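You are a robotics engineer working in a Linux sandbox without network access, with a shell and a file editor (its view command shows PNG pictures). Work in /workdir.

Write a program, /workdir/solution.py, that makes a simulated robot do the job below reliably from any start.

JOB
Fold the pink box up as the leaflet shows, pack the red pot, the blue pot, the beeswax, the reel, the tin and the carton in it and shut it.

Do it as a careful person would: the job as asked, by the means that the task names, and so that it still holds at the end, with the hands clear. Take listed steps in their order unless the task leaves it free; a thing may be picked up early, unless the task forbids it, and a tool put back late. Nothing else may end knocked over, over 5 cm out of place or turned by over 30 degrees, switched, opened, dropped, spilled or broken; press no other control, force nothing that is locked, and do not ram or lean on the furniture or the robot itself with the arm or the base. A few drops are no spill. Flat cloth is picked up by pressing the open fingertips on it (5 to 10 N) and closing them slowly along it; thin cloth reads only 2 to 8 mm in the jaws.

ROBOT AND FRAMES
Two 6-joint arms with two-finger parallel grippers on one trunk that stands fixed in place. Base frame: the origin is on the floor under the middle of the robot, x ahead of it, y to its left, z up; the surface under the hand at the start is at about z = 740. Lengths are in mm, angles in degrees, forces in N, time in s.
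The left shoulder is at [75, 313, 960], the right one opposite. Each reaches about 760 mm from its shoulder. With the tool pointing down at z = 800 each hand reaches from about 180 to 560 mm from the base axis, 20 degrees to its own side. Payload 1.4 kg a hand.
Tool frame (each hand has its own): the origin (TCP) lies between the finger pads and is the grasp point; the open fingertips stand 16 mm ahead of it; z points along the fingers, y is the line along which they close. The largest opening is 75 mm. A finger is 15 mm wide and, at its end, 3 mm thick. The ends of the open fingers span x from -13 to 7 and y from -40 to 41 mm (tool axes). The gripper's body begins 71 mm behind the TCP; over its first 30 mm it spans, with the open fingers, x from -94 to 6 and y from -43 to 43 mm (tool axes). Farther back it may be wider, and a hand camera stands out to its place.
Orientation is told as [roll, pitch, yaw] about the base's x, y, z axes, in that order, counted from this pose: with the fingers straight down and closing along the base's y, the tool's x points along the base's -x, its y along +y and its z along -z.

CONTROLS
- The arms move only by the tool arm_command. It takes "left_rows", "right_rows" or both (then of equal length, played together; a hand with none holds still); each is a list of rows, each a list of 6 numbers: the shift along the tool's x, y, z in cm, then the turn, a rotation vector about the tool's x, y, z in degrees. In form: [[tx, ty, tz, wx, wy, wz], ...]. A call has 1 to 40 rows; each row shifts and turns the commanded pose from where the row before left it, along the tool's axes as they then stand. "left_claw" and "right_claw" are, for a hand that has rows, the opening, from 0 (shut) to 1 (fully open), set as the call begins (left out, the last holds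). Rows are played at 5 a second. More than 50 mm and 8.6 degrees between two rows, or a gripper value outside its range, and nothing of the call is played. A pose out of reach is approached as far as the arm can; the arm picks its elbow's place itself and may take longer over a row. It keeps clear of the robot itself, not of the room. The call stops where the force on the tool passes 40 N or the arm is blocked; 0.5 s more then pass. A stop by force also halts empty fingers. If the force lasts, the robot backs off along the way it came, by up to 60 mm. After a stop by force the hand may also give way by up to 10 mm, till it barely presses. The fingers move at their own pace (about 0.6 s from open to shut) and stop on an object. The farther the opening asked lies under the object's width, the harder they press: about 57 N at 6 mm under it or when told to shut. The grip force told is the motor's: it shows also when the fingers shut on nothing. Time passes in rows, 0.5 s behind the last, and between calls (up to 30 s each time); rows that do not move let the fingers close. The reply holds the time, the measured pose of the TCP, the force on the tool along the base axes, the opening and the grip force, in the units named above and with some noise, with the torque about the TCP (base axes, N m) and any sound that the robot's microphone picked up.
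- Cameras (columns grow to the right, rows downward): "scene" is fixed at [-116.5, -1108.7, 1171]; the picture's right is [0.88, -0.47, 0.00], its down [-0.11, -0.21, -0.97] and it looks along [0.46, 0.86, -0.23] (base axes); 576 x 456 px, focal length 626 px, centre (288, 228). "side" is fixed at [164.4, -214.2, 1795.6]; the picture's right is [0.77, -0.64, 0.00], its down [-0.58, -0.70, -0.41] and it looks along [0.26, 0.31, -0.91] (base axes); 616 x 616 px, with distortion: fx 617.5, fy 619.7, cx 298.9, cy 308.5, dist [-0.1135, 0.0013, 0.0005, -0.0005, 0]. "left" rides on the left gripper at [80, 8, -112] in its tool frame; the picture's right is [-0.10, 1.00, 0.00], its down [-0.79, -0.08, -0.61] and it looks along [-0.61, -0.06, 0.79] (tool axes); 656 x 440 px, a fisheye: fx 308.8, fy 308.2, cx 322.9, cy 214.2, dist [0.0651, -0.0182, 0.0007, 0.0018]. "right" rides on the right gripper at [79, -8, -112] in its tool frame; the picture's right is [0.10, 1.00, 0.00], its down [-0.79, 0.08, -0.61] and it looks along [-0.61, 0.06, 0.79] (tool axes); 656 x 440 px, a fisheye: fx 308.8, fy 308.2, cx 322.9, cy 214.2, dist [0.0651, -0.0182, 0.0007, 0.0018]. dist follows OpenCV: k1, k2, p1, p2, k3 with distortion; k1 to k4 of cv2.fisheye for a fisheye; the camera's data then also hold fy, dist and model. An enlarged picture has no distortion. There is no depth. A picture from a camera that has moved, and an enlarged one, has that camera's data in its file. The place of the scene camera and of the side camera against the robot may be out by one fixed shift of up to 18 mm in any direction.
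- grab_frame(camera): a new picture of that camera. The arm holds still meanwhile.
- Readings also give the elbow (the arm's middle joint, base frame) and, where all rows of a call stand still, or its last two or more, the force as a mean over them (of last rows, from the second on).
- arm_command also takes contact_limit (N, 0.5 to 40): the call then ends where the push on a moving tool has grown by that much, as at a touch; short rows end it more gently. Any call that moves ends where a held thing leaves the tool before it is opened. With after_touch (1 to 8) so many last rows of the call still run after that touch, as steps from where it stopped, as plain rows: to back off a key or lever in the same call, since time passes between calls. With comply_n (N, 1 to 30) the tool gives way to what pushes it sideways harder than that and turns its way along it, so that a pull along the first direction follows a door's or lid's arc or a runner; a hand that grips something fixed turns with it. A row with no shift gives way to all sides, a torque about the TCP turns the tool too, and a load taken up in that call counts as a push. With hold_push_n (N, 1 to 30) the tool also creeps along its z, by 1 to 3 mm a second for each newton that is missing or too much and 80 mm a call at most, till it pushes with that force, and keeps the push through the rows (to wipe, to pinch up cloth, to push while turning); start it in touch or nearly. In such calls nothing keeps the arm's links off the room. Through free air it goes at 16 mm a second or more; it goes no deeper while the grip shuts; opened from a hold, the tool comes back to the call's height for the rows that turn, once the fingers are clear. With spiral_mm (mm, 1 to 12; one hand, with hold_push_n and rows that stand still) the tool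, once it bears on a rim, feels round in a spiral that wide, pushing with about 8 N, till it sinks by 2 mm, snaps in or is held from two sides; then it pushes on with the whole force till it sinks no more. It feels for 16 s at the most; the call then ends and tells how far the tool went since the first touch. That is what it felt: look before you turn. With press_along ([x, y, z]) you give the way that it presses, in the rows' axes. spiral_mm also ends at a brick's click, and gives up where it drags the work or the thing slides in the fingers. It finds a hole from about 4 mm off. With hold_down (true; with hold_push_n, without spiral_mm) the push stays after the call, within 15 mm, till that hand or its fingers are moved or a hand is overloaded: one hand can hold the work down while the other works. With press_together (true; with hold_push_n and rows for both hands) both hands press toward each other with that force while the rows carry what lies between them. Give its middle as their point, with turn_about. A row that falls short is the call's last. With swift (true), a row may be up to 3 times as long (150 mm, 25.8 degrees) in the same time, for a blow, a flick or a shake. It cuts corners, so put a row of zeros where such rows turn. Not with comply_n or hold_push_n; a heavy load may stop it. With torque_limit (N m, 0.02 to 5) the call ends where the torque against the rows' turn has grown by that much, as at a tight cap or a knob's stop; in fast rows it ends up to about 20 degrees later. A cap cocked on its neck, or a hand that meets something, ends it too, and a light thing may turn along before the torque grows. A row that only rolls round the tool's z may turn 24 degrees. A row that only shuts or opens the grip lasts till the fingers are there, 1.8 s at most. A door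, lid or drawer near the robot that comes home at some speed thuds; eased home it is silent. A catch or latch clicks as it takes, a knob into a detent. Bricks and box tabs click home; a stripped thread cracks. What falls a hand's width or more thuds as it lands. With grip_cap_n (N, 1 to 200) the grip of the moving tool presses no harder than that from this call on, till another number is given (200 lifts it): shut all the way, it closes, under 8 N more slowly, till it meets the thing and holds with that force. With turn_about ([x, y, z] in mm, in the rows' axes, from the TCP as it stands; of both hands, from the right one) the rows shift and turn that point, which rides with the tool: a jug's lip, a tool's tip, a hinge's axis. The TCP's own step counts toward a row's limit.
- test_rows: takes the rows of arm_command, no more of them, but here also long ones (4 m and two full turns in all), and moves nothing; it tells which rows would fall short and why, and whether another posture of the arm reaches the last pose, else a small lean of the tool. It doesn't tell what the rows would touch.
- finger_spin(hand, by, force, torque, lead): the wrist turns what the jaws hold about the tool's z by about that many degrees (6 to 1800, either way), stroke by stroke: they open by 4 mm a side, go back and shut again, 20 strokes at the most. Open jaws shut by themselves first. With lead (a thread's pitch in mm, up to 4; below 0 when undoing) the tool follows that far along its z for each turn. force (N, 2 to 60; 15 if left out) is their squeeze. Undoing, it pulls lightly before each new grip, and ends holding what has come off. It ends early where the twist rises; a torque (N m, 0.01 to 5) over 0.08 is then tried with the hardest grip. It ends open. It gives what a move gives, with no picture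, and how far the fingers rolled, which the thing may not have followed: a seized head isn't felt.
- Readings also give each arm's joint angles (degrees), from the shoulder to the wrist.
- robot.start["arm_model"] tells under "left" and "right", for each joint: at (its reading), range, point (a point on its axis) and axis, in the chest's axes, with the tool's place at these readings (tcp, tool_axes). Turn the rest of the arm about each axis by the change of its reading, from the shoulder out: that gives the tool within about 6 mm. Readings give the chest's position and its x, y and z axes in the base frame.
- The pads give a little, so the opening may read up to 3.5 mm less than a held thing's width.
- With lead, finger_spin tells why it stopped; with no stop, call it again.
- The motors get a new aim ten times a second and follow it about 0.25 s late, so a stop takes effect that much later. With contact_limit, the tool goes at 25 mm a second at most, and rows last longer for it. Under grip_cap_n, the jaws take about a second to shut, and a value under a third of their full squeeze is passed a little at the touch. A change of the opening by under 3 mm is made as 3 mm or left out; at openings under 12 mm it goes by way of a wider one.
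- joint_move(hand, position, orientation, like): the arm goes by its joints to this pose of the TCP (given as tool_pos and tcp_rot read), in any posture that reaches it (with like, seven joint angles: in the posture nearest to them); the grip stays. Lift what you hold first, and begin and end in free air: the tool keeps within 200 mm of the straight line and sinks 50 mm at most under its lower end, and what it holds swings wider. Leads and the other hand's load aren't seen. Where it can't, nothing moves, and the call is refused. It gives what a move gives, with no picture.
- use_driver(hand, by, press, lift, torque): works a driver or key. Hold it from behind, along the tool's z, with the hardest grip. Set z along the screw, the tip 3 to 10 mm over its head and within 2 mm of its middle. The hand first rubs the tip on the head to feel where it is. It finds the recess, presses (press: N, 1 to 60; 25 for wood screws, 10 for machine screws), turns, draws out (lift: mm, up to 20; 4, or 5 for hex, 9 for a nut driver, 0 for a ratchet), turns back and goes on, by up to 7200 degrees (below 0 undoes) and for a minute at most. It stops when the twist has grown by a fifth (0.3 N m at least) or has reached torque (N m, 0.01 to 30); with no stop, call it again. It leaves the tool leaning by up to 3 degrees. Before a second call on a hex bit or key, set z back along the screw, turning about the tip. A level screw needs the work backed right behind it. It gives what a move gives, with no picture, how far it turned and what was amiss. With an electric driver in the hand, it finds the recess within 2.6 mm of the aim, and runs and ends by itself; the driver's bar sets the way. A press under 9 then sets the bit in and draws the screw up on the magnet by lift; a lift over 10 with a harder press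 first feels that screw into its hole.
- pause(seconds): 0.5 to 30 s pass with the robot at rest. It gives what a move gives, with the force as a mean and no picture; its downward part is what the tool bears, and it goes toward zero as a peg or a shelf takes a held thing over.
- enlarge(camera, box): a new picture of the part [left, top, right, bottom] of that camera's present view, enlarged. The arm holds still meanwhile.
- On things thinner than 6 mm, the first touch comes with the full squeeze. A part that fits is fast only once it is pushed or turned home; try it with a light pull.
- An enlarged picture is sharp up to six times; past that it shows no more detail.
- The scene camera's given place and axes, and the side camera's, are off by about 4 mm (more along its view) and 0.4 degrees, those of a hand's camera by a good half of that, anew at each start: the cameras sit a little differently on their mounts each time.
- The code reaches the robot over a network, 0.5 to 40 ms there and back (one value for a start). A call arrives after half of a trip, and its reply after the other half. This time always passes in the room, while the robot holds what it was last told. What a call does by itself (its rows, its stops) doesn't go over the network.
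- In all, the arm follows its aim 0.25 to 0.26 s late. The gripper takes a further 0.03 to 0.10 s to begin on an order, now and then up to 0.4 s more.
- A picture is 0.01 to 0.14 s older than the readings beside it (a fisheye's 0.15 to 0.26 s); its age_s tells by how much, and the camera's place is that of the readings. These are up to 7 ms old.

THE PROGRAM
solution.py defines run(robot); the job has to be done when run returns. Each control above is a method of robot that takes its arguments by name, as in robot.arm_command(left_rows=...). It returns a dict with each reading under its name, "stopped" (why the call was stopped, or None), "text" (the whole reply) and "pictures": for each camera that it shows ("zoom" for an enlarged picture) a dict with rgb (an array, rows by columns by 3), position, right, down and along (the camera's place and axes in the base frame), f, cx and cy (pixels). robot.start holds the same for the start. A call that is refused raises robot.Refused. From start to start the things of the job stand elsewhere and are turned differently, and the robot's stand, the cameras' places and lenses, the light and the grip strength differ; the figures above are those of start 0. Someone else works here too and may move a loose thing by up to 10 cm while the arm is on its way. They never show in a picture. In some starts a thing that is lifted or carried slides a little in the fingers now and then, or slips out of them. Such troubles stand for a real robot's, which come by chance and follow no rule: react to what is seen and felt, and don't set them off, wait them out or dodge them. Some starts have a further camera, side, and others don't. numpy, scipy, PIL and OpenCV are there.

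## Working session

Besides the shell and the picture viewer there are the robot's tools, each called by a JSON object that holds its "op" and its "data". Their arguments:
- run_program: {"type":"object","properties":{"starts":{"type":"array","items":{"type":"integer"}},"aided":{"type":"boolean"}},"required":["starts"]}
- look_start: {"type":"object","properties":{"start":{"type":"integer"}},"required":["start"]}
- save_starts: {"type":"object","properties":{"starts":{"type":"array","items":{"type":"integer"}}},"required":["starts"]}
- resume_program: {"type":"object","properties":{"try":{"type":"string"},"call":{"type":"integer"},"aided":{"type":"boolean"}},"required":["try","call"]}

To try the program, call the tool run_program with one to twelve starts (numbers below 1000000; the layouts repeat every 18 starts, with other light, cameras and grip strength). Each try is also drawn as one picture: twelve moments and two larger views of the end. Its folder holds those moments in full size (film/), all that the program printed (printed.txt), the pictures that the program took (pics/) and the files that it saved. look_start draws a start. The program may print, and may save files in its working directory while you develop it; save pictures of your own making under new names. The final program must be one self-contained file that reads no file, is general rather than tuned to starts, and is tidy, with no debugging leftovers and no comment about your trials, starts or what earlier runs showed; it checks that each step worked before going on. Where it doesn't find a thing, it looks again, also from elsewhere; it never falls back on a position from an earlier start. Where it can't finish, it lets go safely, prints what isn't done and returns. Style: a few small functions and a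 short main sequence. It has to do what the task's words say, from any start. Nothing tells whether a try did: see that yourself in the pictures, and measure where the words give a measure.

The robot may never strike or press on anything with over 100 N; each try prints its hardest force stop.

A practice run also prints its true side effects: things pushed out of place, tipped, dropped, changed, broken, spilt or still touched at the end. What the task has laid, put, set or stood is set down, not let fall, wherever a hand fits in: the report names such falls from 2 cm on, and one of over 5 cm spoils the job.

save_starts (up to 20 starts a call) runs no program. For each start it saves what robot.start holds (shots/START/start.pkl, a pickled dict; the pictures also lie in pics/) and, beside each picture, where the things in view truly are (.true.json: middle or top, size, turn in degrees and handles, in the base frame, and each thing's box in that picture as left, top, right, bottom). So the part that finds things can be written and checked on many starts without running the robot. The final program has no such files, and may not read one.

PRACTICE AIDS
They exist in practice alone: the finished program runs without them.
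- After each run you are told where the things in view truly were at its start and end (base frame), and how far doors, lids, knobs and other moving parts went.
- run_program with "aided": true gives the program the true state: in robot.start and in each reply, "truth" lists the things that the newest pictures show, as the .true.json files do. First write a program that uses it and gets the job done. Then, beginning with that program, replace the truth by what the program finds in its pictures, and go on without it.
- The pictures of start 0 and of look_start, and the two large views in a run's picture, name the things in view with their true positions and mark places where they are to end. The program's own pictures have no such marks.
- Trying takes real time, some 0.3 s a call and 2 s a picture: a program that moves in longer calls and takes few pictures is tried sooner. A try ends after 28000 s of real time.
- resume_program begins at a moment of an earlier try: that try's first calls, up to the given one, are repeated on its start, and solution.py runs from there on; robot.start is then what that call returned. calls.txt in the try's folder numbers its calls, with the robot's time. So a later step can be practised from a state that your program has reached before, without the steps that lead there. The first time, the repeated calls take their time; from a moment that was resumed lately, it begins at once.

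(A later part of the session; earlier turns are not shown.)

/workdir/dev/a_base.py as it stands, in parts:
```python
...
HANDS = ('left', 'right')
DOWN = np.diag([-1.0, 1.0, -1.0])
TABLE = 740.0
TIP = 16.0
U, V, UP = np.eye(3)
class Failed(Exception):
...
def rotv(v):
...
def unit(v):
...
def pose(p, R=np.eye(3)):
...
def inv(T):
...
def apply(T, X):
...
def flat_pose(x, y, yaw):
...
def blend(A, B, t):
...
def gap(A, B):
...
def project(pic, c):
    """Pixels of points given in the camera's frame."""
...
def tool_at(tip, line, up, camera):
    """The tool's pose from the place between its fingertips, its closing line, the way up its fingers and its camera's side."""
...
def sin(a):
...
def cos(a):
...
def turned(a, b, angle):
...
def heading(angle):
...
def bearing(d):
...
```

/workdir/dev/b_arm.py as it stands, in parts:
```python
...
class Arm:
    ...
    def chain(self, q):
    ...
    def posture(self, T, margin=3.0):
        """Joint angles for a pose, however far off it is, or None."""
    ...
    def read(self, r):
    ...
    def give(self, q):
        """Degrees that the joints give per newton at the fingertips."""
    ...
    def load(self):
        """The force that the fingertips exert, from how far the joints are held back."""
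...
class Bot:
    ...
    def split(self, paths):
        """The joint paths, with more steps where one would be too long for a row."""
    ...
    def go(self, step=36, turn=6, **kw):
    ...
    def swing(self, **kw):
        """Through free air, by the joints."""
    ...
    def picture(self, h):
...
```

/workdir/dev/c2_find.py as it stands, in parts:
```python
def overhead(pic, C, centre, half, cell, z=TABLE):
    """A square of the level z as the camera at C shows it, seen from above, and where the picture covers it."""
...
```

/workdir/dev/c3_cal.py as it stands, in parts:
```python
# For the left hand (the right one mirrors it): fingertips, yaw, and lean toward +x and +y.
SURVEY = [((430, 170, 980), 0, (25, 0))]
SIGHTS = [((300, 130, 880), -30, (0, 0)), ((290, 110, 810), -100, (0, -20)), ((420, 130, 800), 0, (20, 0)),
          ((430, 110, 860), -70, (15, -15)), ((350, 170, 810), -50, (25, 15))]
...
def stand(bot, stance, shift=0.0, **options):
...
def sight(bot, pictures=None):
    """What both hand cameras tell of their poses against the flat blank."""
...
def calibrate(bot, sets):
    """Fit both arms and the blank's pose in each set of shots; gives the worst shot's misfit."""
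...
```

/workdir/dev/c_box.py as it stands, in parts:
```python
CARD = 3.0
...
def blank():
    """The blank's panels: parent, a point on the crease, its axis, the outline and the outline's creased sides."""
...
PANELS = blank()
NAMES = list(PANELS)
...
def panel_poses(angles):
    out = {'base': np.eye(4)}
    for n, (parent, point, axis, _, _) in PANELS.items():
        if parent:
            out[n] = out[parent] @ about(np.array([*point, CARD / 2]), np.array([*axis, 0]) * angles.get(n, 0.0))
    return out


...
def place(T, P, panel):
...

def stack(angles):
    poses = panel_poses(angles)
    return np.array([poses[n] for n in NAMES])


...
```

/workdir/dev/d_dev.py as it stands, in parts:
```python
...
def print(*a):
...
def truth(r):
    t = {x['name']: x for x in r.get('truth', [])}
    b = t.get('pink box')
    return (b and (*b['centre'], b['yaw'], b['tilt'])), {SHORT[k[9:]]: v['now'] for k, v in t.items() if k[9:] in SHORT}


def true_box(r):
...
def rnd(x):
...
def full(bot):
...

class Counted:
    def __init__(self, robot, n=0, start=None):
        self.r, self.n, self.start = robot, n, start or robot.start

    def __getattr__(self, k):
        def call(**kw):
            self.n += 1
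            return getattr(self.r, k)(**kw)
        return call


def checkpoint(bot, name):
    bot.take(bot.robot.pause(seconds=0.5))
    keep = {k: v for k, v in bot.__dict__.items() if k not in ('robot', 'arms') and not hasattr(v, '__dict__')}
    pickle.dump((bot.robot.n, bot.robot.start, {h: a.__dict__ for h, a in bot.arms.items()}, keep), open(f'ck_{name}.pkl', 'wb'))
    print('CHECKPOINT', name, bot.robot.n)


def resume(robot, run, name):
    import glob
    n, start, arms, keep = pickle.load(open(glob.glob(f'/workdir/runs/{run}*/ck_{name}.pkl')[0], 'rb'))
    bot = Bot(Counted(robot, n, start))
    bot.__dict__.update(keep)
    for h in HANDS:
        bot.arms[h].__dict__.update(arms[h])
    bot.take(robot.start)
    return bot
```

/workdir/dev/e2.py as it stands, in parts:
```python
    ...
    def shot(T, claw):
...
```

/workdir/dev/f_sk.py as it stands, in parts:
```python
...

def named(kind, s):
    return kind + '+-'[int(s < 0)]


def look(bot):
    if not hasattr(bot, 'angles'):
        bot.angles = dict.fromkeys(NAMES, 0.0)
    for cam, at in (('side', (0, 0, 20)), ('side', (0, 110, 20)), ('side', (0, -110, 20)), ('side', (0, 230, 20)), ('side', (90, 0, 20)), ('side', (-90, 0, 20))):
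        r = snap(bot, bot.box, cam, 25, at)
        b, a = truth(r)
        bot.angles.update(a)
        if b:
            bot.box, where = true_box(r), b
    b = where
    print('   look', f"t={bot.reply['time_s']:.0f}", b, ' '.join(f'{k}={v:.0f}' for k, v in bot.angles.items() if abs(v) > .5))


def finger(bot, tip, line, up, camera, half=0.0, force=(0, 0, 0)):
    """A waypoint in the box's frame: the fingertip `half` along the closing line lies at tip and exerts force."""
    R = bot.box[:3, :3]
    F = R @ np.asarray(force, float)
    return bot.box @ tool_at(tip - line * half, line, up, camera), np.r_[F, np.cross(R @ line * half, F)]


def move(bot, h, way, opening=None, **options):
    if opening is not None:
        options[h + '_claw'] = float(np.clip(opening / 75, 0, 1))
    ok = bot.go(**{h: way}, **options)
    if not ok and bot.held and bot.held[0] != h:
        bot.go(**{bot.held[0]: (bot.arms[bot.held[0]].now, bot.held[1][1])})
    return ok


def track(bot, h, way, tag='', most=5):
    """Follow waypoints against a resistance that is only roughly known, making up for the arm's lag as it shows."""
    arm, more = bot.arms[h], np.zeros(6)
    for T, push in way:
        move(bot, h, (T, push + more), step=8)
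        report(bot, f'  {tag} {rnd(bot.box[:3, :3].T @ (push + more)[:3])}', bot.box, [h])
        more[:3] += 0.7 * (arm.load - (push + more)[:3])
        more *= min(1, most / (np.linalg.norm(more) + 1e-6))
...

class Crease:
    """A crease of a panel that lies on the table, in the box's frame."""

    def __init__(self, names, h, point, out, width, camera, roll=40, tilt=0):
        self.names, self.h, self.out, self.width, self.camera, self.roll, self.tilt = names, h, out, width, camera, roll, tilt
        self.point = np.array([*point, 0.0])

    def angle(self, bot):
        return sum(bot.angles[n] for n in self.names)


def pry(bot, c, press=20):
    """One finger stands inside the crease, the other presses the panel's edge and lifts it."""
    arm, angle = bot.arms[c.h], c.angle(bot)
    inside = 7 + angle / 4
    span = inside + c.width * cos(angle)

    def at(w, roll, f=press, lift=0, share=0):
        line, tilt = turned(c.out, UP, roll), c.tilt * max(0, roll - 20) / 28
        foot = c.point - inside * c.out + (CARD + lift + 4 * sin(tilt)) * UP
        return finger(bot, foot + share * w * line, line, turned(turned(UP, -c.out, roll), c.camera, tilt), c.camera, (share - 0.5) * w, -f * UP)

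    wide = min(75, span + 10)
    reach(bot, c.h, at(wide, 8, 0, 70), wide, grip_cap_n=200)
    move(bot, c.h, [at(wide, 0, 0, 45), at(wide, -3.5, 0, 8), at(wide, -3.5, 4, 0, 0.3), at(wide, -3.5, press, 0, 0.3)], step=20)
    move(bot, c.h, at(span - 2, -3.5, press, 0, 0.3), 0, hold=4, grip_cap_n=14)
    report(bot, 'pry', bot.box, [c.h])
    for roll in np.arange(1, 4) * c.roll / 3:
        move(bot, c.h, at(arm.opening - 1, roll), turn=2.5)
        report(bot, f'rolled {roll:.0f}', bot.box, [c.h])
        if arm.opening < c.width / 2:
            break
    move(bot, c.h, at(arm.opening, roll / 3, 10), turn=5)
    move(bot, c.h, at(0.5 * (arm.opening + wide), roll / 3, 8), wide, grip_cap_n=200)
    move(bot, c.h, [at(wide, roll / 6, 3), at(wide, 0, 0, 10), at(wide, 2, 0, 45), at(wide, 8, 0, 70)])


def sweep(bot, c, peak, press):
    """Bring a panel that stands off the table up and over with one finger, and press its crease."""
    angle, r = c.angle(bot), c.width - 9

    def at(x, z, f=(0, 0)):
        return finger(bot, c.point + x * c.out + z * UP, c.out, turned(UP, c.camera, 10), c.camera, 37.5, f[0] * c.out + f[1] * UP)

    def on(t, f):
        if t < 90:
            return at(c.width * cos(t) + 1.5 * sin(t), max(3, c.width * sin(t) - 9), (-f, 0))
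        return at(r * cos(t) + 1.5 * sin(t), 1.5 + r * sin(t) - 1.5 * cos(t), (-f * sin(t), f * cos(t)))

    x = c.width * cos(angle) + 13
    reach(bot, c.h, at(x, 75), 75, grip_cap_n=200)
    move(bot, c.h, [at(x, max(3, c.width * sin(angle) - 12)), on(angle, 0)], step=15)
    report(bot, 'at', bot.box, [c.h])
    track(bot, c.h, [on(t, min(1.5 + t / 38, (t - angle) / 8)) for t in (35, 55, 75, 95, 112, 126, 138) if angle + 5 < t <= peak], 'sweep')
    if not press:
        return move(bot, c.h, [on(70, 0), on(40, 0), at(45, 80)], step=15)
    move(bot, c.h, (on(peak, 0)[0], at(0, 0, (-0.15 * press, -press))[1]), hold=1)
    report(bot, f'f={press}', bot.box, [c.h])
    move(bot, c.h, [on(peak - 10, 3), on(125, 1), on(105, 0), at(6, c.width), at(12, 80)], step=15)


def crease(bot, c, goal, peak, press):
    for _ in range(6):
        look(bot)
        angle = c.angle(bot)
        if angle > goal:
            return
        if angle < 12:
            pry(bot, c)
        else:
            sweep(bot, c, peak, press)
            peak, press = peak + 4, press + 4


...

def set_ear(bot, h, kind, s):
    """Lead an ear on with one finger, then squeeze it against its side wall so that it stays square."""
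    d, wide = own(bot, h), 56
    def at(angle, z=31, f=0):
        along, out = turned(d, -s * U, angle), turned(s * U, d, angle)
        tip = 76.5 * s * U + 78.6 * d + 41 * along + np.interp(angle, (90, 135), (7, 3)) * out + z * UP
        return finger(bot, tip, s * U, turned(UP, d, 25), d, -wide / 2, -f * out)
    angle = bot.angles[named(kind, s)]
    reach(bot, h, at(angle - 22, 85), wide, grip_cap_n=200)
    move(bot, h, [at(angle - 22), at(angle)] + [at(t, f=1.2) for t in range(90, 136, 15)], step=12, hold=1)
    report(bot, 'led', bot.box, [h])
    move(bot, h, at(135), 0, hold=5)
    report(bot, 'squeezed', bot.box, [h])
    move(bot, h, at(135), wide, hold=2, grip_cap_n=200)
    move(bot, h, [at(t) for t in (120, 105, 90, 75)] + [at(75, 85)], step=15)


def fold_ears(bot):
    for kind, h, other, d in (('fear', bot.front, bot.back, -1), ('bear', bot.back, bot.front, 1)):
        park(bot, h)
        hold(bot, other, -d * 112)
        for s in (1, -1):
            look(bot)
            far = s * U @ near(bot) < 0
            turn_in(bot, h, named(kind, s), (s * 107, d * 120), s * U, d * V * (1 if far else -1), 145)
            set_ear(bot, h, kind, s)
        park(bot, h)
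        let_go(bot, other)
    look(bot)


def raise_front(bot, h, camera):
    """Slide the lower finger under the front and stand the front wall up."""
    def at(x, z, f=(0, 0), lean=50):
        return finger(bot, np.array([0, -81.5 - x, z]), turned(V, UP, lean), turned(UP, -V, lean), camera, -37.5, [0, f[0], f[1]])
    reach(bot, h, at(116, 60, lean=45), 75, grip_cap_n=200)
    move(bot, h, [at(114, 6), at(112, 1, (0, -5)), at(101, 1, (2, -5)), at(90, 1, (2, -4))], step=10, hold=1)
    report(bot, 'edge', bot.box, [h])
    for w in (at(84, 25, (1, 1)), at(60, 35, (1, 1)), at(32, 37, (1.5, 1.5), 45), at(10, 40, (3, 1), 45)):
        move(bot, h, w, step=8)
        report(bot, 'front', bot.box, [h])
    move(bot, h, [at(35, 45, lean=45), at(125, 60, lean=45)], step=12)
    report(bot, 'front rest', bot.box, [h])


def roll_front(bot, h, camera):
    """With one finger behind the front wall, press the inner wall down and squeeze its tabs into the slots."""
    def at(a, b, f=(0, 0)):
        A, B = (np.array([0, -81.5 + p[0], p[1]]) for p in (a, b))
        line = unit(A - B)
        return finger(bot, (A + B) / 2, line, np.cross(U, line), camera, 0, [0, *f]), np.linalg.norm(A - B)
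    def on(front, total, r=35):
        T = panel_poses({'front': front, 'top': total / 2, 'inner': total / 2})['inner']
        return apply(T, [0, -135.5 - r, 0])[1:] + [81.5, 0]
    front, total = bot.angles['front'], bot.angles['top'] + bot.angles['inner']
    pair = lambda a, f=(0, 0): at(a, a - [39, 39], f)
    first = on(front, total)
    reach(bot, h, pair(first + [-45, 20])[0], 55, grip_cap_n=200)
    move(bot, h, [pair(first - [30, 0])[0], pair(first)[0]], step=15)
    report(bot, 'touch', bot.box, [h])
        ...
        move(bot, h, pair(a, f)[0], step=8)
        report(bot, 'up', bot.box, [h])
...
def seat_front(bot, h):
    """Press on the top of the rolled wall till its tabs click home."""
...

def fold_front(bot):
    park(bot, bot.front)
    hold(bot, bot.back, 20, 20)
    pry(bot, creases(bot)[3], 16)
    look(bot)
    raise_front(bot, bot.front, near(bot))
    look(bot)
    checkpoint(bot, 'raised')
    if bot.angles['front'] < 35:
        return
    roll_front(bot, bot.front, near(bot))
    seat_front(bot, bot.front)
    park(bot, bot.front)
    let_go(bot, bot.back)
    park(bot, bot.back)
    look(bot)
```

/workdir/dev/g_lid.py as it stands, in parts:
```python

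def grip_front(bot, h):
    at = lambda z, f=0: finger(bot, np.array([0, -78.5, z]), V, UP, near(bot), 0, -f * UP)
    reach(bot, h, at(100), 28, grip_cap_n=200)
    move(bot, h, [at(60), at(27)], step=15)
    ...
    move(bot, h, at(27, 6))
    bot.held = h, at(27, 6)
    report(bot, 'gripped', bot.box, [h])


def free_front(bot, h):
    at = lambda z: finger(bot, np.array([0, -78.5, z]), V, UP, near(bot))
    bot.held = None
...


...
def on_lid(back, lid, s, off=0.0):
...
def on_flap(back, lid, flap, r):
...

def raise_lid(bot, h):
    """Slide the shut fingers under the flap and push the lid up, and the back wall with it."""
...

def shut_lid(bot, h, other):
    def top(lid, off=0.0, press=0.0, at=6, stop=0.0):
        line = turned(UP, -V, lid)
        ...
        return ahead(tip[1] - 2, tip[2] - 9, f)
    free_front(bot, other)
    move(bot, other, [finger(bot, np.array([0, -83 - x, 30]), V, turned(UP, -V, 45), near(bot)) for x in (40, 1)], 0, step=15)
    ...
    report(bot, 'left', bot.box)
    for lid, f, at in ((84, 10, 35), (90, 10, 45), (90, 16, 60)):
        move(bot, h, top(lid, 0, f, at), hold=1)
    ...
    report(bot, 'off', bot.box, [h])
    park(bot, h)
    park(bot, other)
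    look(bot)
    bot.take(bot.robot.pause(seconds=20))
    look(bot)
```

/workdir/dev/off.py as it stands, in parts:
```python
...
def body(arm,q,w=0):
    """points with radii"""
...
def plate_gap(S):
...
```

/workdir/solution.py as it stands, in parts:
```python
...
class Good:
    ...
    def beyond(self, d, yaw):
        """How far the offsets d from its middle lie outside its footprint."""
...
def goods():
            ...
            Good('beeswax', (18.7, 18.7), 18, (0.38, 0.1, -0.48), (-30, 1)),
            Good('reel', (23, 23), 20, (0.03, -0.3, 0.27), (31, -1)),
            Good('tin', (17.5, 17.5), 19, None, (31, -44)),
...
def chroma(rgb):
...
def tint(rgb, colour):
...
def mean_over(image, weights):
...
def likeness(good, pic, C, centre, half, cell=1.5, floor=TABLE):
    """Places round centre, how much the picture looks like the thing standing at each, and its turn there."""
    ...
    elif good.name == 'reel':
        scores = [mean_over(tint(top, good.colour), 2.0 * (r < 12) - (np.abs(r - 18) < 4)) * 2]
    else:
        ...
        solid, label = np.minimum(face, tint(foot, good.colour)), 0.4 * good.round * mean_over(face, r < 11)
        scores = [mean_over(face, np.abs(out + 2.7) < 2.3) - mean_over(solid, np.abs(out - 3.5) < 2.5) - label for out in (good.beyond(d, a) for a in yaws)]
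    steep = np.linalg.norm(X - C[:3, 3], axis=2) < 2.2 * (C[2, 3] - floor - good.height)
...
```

```bash
cd /workdir && cp dev/f_sk.py dev/f_sk_v2.py && python3 - <<'E'
s=open('dev/f_sk.py').read()
head='''

def named(kind, s):
    return kind + '+-'[int(s < 0)]


def other(h):
    return HANDS[h == 'left']


def own(bot, h):
    """The box's axis that points to this hand's side."""
    return V if h == bot.back else -V


def near(bot):
    return -U * np.sign(bot.box[0, 0])


def finger(bot, tip, line, up, camera, half=0.0, force=(0, 0, 0)):
    """A waypoint in the box's frame: the fingertip `half` along the closing line lies at tip and exerts force."""
    R = bot.box[:3, :3]
    F = R @ np.asarray(force, float)
    return bot.box @ tool_at(tip - line * half, line, up, camera), np.r_[F, np.cross(R @ line * half, F)]


def claw(h, opening):
    return {} if opening is None else {h + '_claw': float(np.clip(opening / 75, 0, 1))}


def move(bot, h, way, opening=None, **options):
    ok = bot.go(**{h: way}, **claw(h, opening), **options)
    if not ok and bot.held and bot.held[0] != h:
        bot.go(**{bot.held[0]: (bot.arms[bot.held[0]].now, bot.held[1])})
    return ok


def reach(bot, h, way, opening=None, **options):
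    bot.swing(**{h: way[0] if isinstance(way, tuple) else way}, **claw(h, opening), grip_cap_n=200, **options)
    bot.anchor(h)


def reaches(bot, h, T, margin=6):
    return bot.arms[h].posture(T, margin) is not None


def track(bot, h, way, most=5):
    """Follow waypoints against a resistance that is only roughly known, making up for the arm's lag as it shows."""
    arm, more = bot.arms[h], np.zeros(6)
    for T, push in way:
        move(bot, h, (T, push + more), step=8)
        report(bot, f'  track {rnd(bot.box[:3, :3].T @ (push + more)[:3])}', bot.box, [h])
        more[:3] += 0.7 * (arm.load - (push + more)[:3])
        more *= min(1, most / (np.linalg.norm(more) + 1e-6))


def hold(bot, h, v, lean=30, press=20, u=0):
    """Pin the box to the table with the shut fingertips."""
    def at(z, f=0):
        return finger(bot, np.array([u, v, z]), V, turned(UP, own(bot, h), lean), near(bot), 0, -f * UP)
    reach(bot, h, at(100), 0)
    move(bot, h, [at(15), at(3), at(3, press)], step=20, hold=1)
    bot.held = h, at(3, press)[1]
    report(bot, 'hold', bot.box, [h])


def let_go(bot, h):
    bot.held = None
    move(bot, h, [pose([0, 0, z]) @ bot.arms[h].now for z in (3, 100)], step=25)
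    park(bot, h)


def park(bot, h):
    T = pose([270, 400 * bot.arms[h].side, 930], DOWN)
    if gap(bot.arms[h].goal, T)[0] > 10:
        reach(bot, h, T)


def drag(bot, goal, press=9):
    """Slide the blank over the table under two fingertips."""
    start, ways = bot.box, {}
    for h, v in ((bot.front, -20), (bot.back, 225)):
        spot = np.array([0, v, CARD]) + near(bot) * np.clip(apply(blend(start, goal, 0.4), [0, v, 0])[0] - 345, -40, 40)
        ends = [apply(B, spot) for B in (start, goal)]
        home = max(((bot.arms[h].points[0] - p) * [1, 1, 0] for p in ends), key=np.linalg.norm)
        up, side = turned(UP, unit(home), np.clip(np.linalg.norm(home) / 4 - 105, 0, 35)), heading(115 * bot.arms[h].side)
        pull = 0.37 * press * (ends[1] - ends[0]) / max(np.linalg.norm(ends[1] - ends[0]), 10)
        steps = [(0, 60, 0, 0), (0, 10, 0, 0), (0, 0, 0, 0), (0, 0, press, 0), *((t, 0, press, 1) for t in np.linspace(0, 1, 5)), (1, 0, press, 0)]
        ways[h] = [(tool_at(apply(blend(start, goal, t), spot + z * UP), np.cross(up, side), up, side), k * pull - f * UP) for t, z, f, k in steps]
    bot.swing(**{h: way[0][0] for h, way in ways.items()}, left_claw=0, right_claw=0)
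    bot.go(**ways, step=12)
    report(bot, 'dragged', goal)
    bot.go(**{h: [pose([0, 0, z]) @ bot.arms[h].now for z in (3, 80)] for h in HANDS})
    bot.box = goal


'''
mid=s[s.index('class Crease'):s.index('def crease(bot')]
mid=mid.replace("reach(bot, c.h, at(wide, 8, 0, 70), wide, grip_cap_n=200)","reach(bot, c.h, at(wide, 8, 0, 70), wide)").replace("reach(bot, c.h, at(x, 75), 75, grip_cap_n=200)","reach(bot, c.h, at(x, 75), 75)").replace(", 'sweep')",")")
mid=mid.replace("""    def __init__(self, names, h, point, out, width, camera, roll=40, tilt=0):
        self.names, self.h, self.out, self.width, self.camera, self.roll, self.tilt = names, h, out, width, camera, roll, tilt""","""    def __init__(self, name, h, point, out, width, camera, roll, tilt=0):
        self.name, self.h, self.out, self.width, self.camera, self.roll, self.tilt = name, h, out, width, camera, roll, tilt""")
mid=mid.replace("""
    def angle(self, bot):
        return sum(bot.angles[n] for n in self.names)
""","").replace("c.angle(bot)","bot.angles[c.name]")
tail='''def crease(bot, c, check, goal, peak, press):
    """Pry a panel up and fold it over till it rests at goal or beyond."""
    for _ in range(8):
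        if bot.angles[c.name] >= goal:
            return
        if bot.angles[c.name] < 12:
            pry(bot, c)
        else:
            sweep(bot, c, peak, press)
            peak, press = min(peak + 4, 165), min(press + 4, 24) * (press > 0)
        check()
    raise Failed(f'the {c.name} does not stay folded')


def fold_sides(bot):
    h = bot.front
    check = lambda: look(bot, h, -90, ['side+', 'side-', 'fear+', 'fear-'])
    hold(bot, bot.back, 62, u=15 * near(bot)[0])
    check()
    for s in -near(bot)[0] * np.array([1, -1]):
        c = Crease(named('side', s), h, (76.5 * s, -45), s * U, 48, -V, 42, 22 * (s == near(bot)[0]))
        crease(bot, c, check, 88, 152, 19)
    let_go(bot, bot.back)


def on_panel(bot, name, spot, up, camera, angle, lift=0):
    """The tool's pose with the fingers on both faces of a panel, given on the flat blank."""
    T = panel_poses({**bot.angles, name: angle})[name]
    R = T[:3, :3]
    return bot.box @ tool_at(apply(T, [*spot, CARD / 2]) + lift * R @ up, R[:, 2], R @ up, R @ camera)


def turn_ear(bot, h, kind, s):
    """Take an ear by its faces and turn it in as far as the wrist goes."""
    name, d = named(kind, s), own(bot, h)
    angle, ways = bot.angles[name], []
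    for camera in (d, -d):
        at = lambda t, lift=0, camera=camera: on_panel(bot, name, (s * 107, d[1] * 120), s * U, camera, t, lift)
        span = [t for t in np.linspace(angle, 145, 25) if reaches(bot, h, at(t)) and reaches(bot, h, at(t, 45))]
        if span and span[0] < angle + 32:
            ways.append((span[np.argmax(np.diff(span + [999]) > 12)], span[0], at))
    if not ways:
        raise Failed(f'the {name} is out of reach')
    peak, first, at = max(ways, key=lambda way: way[0])
    rest = 0.6 * (peak - 20)
    askew = lambda lift: pose(at(angle, lift)[:3, 3], at(first)[:3, :3])
    reach(bot, h, askew(45), 30 + (first - angle) / 4)
    move(bot, h, [askew(0), at(first)], step=15)
    move(bot, h, at(first), 0, hold=3)
    report(bot, f'pinched {name} {angle:.0f} {first:.0f} {peak:.0f}', bot.box, [h])
    move(bot, h, [at(t) for a, b in ((first, peak), (peak, rest)) for t in [*np.linspace(a, b, int(abs(b - a) / 6) + 2), b]])
    move(bot, h, at(rest), 24, hold=1)
    move(bot, h, at(rest, 45), step=15)


'''
t2=s[s.index('def set_ear'):s.index('def fold_ears')].replace("reach(bot, h, at(angle - 22, 85), wide, grip_cap_n=200)","reach(bot, h, at(angle - 22, 85), wide)").replace("move(bot, h, at(135), wide, hold=2, grip_cap_n=200)","move(bot, h, at(135), wide, hold=2)")
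t3='''def fold_ears(bot, h, kind):
    d, ears = own(bot, h)[1], [kind + '+', kind + '-']
    park(bot, h)
    hold(bot, other(h), -d * 112)
    for _ in range(6):
        look(bot, h, d * 75, ['side+', 'side-', *ears])
        if min(bot.angles[n] for n in ears) >= 84:
            park(bot, h)
            return let_go(bot, other(h))
        for s, name in zip((1, -1), ears):
            if bot.angles[name] < 84:
                (turn_ear if bot.angles[name] < 55 else set_ear)(bot, h, kind, s)
    raise Failed('the ears do not stay turned in')


'''
t4=s[s.index('def raise_front'):s.index('def fold_front')].replace(", grip_cap_n=200)",")").replace("front, total = bot.angles['front'], bot.angles['top'] + bot.angles['inner']","front, total = bot.angles['front'], bot.angles['roll']").replace("{'front': front, 'top': total / 2, 'inner': total / 2}","{'front': front, 'roll': total}")
t5='''def fold_front(bot):
    h = bot.front
    hold(bot, bot.back, 20, 20)
    for _ in range(8):
        look(bot, h, -110, ['front', 'roll'], near(bot))
        if bot.angles['roll'] > 168:
            park(bot, h)
            return let_go(bot, bot.back)
        if bot.angles['front'] > 35:
            checkpoint(bot, 'raised')
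            roll_front(bot, h, near(bot))
            seat_front(bot, h)
        elif bot.angles['front'] + bot.angles['roll'] > 8:
            raise_front(bot, h, near(bot))
        else:
            pry(bot, Crease('roll', h, (0, -129.5), -V, 53.2, near(bot), 28), 16)
    raise Failed('the front wall is not locked')


def fold_lid_edges(bot):
    h = bot.back
    check = lambda: look(bot, h, 265, ['wing+', 'wing-'])
    hold(bot, bot.front, 142)
    check()
    for s in -near(bot)[0] * np.array([1, -1]):
        crease(bot, Crease(named('wing', s), h, (72.2 * s, 235), s * U, 40, V, 44, 12 * (s == near(bot)[0])), check, 88, 163, 12)
    checkpoint(bot, 'wings')
    crease(bot, Crease('flap', h, (0, 283), V, 39.6, near(bot), 38), lambda: look(bot, h, 300, ['flap'], near(bot)), 40, 95, 0)
    park(bot, h)
    let_go(bot, bot.front)
'''
open('dev/f_sk.py','w').write(head+mid+tail+t2+t3+t4+t5)

s=open('dev/c_box.py').read()
s=s.replace("""    out = {'base': np.eye(4)}
""","""    \"\"\"Where each panel is; 'roll' is shared by the two creases round the front wall's top.\"\"\"
    out, angles = {'base': np.eye(4)}, dict(angles, top=angles.get('roll', 0) / 2, inner=angles.get('roll', 0) / 2)
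""")
s=s.replace('''def stack(angles):''','''def stack(angles):''')
open('dev/c_box.py','w').write(s)

s=open('dev/g_lid.py').read()
s=s.replace(", grip_cap_n=200)",")").replace("bot.held = h, at(27, 6)","bot.held = h, at(27, 6)[1]")
a,b=s.index('def raise_lid'),s.index('def shut_lid')
s=s[:a]+'''def behind_lid(bot, tip, slope, f=0.0):
    """A waypoint for the shut fingers that push the lid up from below, the lid standing at slope."""
    side = turned(V, near(bot), np.clip(95 - slope, 0, 35))
    return finger(bot, tip, side, turned(UP, side, np.clip(150 - slope, 0, 62)), near(bot), 0, f * turned(UP, -V, slope))


def lid_path(bot):
    return [behind_lid(bot, on_lid(b, l, s), b + l, b / 45) for b, l, s in ((24, 14, 140), (36, 21, 130), (48, 27, 125), (60, 32, 115), (70, 36, 100))]


def raise_back(bot):
    """Slide the shut fingers under the flap and push the lid up, and the back wall with it."""
    h = bot.back
    for _ in range(3):
        grip_front(bot)
        reach(bot, h, behind_lid(bot, np.array([0, 335, 90]), 0), 0)
        move(bot, h, [behind_lid(bot, np.array([0, v, z]), 0) for v, z in ((330, 12), (297, 7))], step=15)
        move(bot, h, [behind_lid(bot, on_flap(b, l, bot.angles['flap'], 14), b + l, 0.5) for b, l in ((8, 4), (16, 9))] + lid_path(bot), step=10, hold=1)
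        report(bot, 'upright', bot.box)
        move(bot, h, [T for T, _ in lid_path(bot)[3:0:-1]] + [behind_lid(bot, np.array([0, 300, 110]), 40)], step=15)
        park(bot, h)
        free_front(bot)
        look(bot, bot.front, 20, ['back', 'lid'])
        if bot.angles['back'] > 25:
            return
    raise Failed('the back wall does not stand')


'''+s[b:]
s=s.replace("def grip_front(bot, h):\n","def grip_front(bot):\n    h = bot.front\n").replace("def free_front(bot, h):\n","def free_front(bot):\n    h = bot.front\n")
s=s.replace("def shut_lid(bot, h, other):\n","def tuck_lid(bot):\n    h, guide = bot.back, bot.front\n\n").replace("bot, other","bot, guide").replace("""    free_front(bot, guide)
""","""    grip_front(bot)
    reach(bot, h, behind_lid(bot, np.array([0, 300, 110]), 40), 0)
    move(bot, h, lid_path(bot)[1:], step=12)
    report(bot, 'upright', bot.box)
    free_front(bot)
""")
s=s.replace("((84, 10, 35), (90, 10, 45), (90, 16, 60))","((84, 10, 35), (90, 10, 45), (90, 12, 52))")
s=s[:s.index("    park(bot, h)\n    park(bot, guide)")]+'''    park(bot, h)


def shut_lid(bot):
    for _ in range(4):
        tuck_lid(bot)
        bot.take(bot.robot.pause(seconds=3))
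        look(bot, bot.front, -30, ['back', 'lid'])
        if bot.angles['back'] + bot.angles['lid'] > 175:
            return park(bot, bot.front)
    raise Failed('the lid does not stay shut')
'''
open('dev/g_lid.py','w').write(s)

s=open('dev/c4_goods.py').read()
s=s.replace("(0.03, -0.3, 0.27)","(0.03, -0.25, 0.22)").replace("scores = [mean_over(tint(top, good.colour), 2.0 * (r < 12) - (np.abs(r - 18) < 4)) * 2]","scores = [mean_over(tint(top, good.colour), r < 12) - 1.6 * mean_over(tint(top, good.colour), np.abs(r - 18) < 4)]")
s=s.replace("""        scores = [mean_over(face, np.abs(out + 2.7)""","""        label += 0.25 * (not good.round)
        scores = [mean_over(face, np.abs(out + 2.7)""")
s+='''

def spot_good(bot, good, views, centre, half, cell):
    """Note where the views show the thing; False if they don't."""
    finds = []
    for pic, C in views:
        X, score, yaw = likeness(good, pic, C, centre, half, cell)
        for g in bot.goods:
            if g is not good and g.spot is not None and good.name == 'tin':
                score[np.linalg.norm(X - g.spot, axis=2) < 22] = 0
        i = np.unravel_index(score.argmax(), score.shape)
        finds.append((score[i], X[i], float(yaw[i])))
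    score, spot, yaw = max(finds, key=lambda f: f[0])
    print(f'   {good.name} {score:.2f}', spot, yaw, 'was', good.spot, true_spot(bot, good))
    if score > 0.5:
        good.spot, good.yaw = spot, yaw
    return score > 0.5


def bare_table(bot, pic, C, cell=4):
    """Places on the table and the room round each that the picture shows to be free of all but the things to pack."""
    X, rgb = overhead(pic, C, (450, 0), 460, cell)
    slope = np.hypot(*np.gradient(cv2.GaussianBlur(np.log(rgb.mean(2) + 10), (0, 0), 0.8), cell))
    bare = (slope < 0.008) & (rgb.mean(2) > 70) & (np.linalg.norm(chroma(rgb), axis=2) < 0.3)
    for g in bot.goods:
        if g.spot is not None:
            bare |= np.linalg.norm(X[..., :2] - g.spot - 0.04 * (g.spot - C[:2, 3]), axis=2) < g.half[0] + 20
    return X[::3, ::3, :2].reshape(-1, 2), cell * cv2.distanceTransform(bare.astype(np.uint8), cv2.DIST_L2, 5)[::3, ::3].ravel()
'''
open('dev/c4_goods.py','w').write(s)
s=open('dev/c3_cal.py').read()
s=s.replace("SURVEY = [((430, 170, 980), 0, (25, 0))]","SURVEYS = [((420, 170, 980), 0, (22, 0)), ((340, 200, 990), 0, (0, 0)), ((440, 290, 960), 10, (30, 0)), ((400, 110, 930), -20, (25, 0))]")
open('dev/c3_cal.py','w').write(s)
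E
cat > dev/h_pack.py <<'E'


LEANS = (25, 32, 39, 46, 52)
CARRY = 56.0
PLATE = np.array([(170.0, y, z) for y in range(-420, 421, 20) for z in (845, 865, 885)])
OUTLINE = np.array([(*(a + t * (np.array(b) - a)), CARD / 2, i) for i, (_, _, _, outline, _) in enumerate(PANELS.values())
                    for a, b in zip(np.array(outline), outline[1:] + outline[:1]) for t in np.linspace(0, 1, 2 + int(np.linalg.norm(b - a) / 8))])


def outline(bot, box=None):
    return apply(bot.box if box is None else box, place(stack(bot.angles), OUTLINE[:, :3], OUTLINE[:, 3].astype(int)))


def distance(P, Q):
    return np.linalg.norm(np.atleast_2d(P)[:, None, :2] - Q[:, :2], axis=2).min(1)


def in_box(bot, spots):
    return apply(inv(bot.box), np.c_[np.atleast_2d(spots), np.zeros(len(np.atleast_2d(spots)))])[:, :2].T


def obstacles(bot, good):
    points = [PLATE, outline(bot)]
    for g in bot.goods:
        if g is not good:
            rim = np.array([heading(a)[:2] for a in range(0, 360, 20)])
            rim *= g.half if g.round else 1 / np.abs(rim / g.half).max(1)[:, None]
            points += [np.c_[g.spot + rim @ rotv([0, 0, g.yaw])[:2, :2].T, np.full(len(rim), TABLE + z)] for z in (10, g.height)]
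    points = np.vstack(points)
    return points[points[:, 2] > TABLE + 8]


def clearance(points, T, opening):
    """How far the points stay from the hand's fingers, body and camera."""
    x, y, z = apply(inv(T), points).T
    d = np.minimum(TIP - z, 100)
    hand = np.max([-d, x - 6.5, 0.76 * (-x - 5.5 - 0.85 * d), np.abs(y) - opening / 2 - np.maximum(3 + 0.13 * d, 0.4 * d - 4), -z - 200], 0)
    return min(hand.min(), np.sqrt((x - 86)**2 + (y / 1.3)**2 + (z + 120)**2).min() - 21)


class Clasp:
    """A way to hold a thing: by which hand, where its camera points and how far the hand leans that way."""

    def __init__(self, good, h, toward, lean):
        self.h, self.toward, self.lean = h, toward, lean
        self.width = 2 * good.half[int(abs(cos(toward - good.yaw)) > 0.7)]

    def at(self, spot, lift=0.0, back=0.0, toward=None):
        side = heading(self.toward if toward is None else toward)
        up = turned(UP, side, self.lean)
        tip = np.array([*spot, TABLE + lift + 10]) + up * (back - (7.5 - 5.5 * sin(self.lean)) / cos(self.lean))
        return tool_at(tip, np.cross(UP, side), up, side)

    def fits(self, bot, points, spot, toward, room):
        poses = [self.at(spot, lift, back, toward) for lift, back in ((0, 0), (CARRY, 0), (0, 45))]
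        return (np.linalg.norm(spot - bot.arms[self.h].points[0][:2]) < 535 + 240 * sin(self.lean)
                and all(clearance(points, T, self.width + room) > 3 for T in poses) and all(reaches(bot, self.h, T, 3.5) for T in poses))


def homeward(bot, h, spot):
    return bearing(bot.arms[h].points[0][:2] - spot)


def clasps(bot, good, hands=HANDS, leans=LEANS):
    points = obstacles(bot, good)
    for lean in leans:
        for h in sorted(hands, key=lambda h: h != bot.front):
            home = homeward(bot, h, good.spot)
            for toward in sorted(home + np.arange(-75, 76, 15) if good.round else good.yaw + np.arange(0, 360, 90), key=lambda t: -cos(t - home)):
                clasp = Clasp(good, h, toward, lean)
                if clasp.fits(bot, points, good.spot, toward, 20):
                    yield clasp


def into_box(bot, good):
    """The clasp, spot and heading that take the thing straight to its place in the box, or None."""
    u, v = in_box(bot, good.spot)[:, 0]
    if v < 35 or max(abs(u), abs(v)) < 75:
        for clasp in clasps(bot, good, [bot.front], LEANS[:1]):
            if clasp.width == 2 * good.half[0]:
                return clasp, apply(bot.box, [*good.place, 0])[:2], bearing(-bot.box[:, 1])


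def onto_table(bot, good, barred, hands=HANDS):
    """The clasp, free spot and heading that bring the thing nearest to the front of the box."""
    points, (u, v) = obstacles(bot, good), in_box(bot, bot.spots)
    free = (bot.room > 36) & ~barred & (distance(bot.spots, np.array([g.spot for g in bot.goods if g is not good])) > 72)
    free &= (distance(bot.spots, points) > 44) & ((np.abs(u) > 80) | (np.abs(v - 120) > 210))
    order = [i for i in np.argsort(np.linalg.norm(bot.spots - apply(bot.home, [0, -135, 0])[:2], axis=1)) if free[i]]
    for clasp in clasps(bot, good, hands):
        for spot in bot.spots[order]:
            home = homeward(bot, clasp.h, spot)
            ways = home + np.array([0, 30, -30, 60, -60])
            if not good.round:
                ways = sorted(ways, key=lambda t: abs(cos(homeward(bot, bot.front, spot) - good.yaw - t + clasp.toward)))
            for toward in ways:
                if clasp.fits(bot, points, spot, toward, 12):
                    return clasp, spot, toward


def survey(bot, wanted):
    """Look over the table, from one place after another, till the wanted things are found."""
    for stance in SURVEYS:
        stand(bot, stance, left_claw=1, right_claw=1)
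        views = [(bot.picture(h), arm.now @ arm.mount) for h, arm in bot.arms.items()]
        keep(bot, 'survey', 'left', views[0][0]), keep(bot, 'survey', 'right', views[1][0])
        wanted = [g for g in sorted(wanted, key=lambda g: g.name == 'tin') if not spot_good(bot, g, views, (520, 0), 420, 2.5)]
        if bot.spots is None:
            maps = [bare_table(bot, *view) for view in views]
            bot.spots, bot.room = maps[0][0], np.maximum(maps[0][1], maps[1][1])
        if not wanted:
            return
    raise Failed(f'the {wanted[0].name} is not to be seen')


def sight_good(bot, good, clasp):
    """Look at the thing from over it; True if it lies where it was thought to."""
    h, arm, spot, yaw = clasp.h, bot.arms[clasp.h], good.spot, good.yaw
    park(bot, other(h))
    for lift, back in ((90, 35), (55, 35)):
        T = clasp.at(spot, lift, back)
        if reaches(bot, h, T, 3.5):
            reach(bot, h, T, 75, hold=1)
            views = [(bot.picture(h), arm.now @ arm.mount)]
            keep(bot, 'item', h, views[0][0], name=good.name)
            if spot_good(bot, good, views, spot, 130, 1.5):
                return np.linalg.norm(good.spot - spot) < 12 and (good.round or abs(sin(good.yaw - yaw)) < 0.2)
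    survey(bot, [good])
    return False


def carry(bot, good, clasp, goal, toward, floor):
    """Take the thing up and set it down at goal; True if it stayed in the fingers."""
    h, arm = clasp.h, bot.arms[clasp.h]
    at, to = lambda *z: clasp.at(good.spot, *z), lambda z: clasp.at(goal, z, 0, toward)
    holding = lambda: abs(arm.opening + 1 - clasp.width) < 6
    move(bot, h, at(10, 45), clasp.width + 20, step=25)
    if move(bot, h, [at(0, 25), at(0, 0)], step=12, hold=1) and gap(arm.now, at(0, 0))[0] < 8:
        move(bot, h, at(0, 0), 0, hold=5, grip_cap_n=25)
    report(bot, f'took {good.name} {h} {clasp.toward:.0f} {clasp.lean}', bot.box, [h])
    via = [clasp.at(apply(bot.box, [0, -10, 0])[:2], CARRY, 0, toward)] * bool(floor)
    for way, step in (([at(CARRY, 0)], 20), (via + [to(CARRY)], 25), ([to(floor + 10), to(floor)], 12)):
        if holding() and not move(bot, h, way, step=step, hold=1) and holding():
            move(bot, h, way[-1], step=step)
        if holding():
            good.spot = (arm.now @ inv(clasp.at((0, 0))))[:2, 3]
    done = holding()
    report(bot, f'down {done}', bot.box, [h])
    move(bot, h, arm.goal, max(arm.opening, clasp.width) + 11, hold=2, grip_cap_n=200)
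    move(bot, h, pose([0, 0, max(10, TABLE + 85 - arm.goal[2, 3])]) @ arm.goal, step=20)
    good.yaw += toward - clasp.toward
    return done


def shift(bot, good, plan, floor=0.0):
    """Carry out a plan, unless a close look shows that the thing lies elsewhere."""
    if plan is None:
        raise Failed(f'there is no way to move the {good.name}')
    clasp, goal, toward = plan
    yaw = good.yaw
    if sight_good(bot, good, clasp):
        clasp.toward += 0 if good.round else (good.yaw - yaw + 90) % 180 - 90
        if not carry(bot, good, clasp, goal, toward, floor):
            sight_good(bot, good, clasp)


def in_the_way(bot, spots, reach):
    """Whether things at these spots would meet the blank as it is slid home, or the hands as they fold it there."""
    u, v = apply(inv(bot.home), np.c_[spots, np.zeros(len(spots))]).T[:2]
    hit = np.any([(np.abs(u) < w + reach) & (v > a - reach) & (v < b + reach) for w, a, b in ((150, -150, 150), (135, 0, 290), (100, -300, 385))], 0)
    gaps = [distance(spots, outline(bot, blend(bot.box, bot.home, t))) for t in np.linspace(0, 1, 13)]
    return hit | (np.min(gaps, 0) < np.minimum(reach + 15, gaps[0] - 3))


def clear_table(bot):
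    barred = in_the_way(bot, bot.spots, 30) | (distance(bot.spots, outline(bot)) < 45)
    for _ in range(16):
        stray = [g for g in bot.goods if in_the_way(bot, g.spot[None], g.half[0])[0]]
        if not stray:
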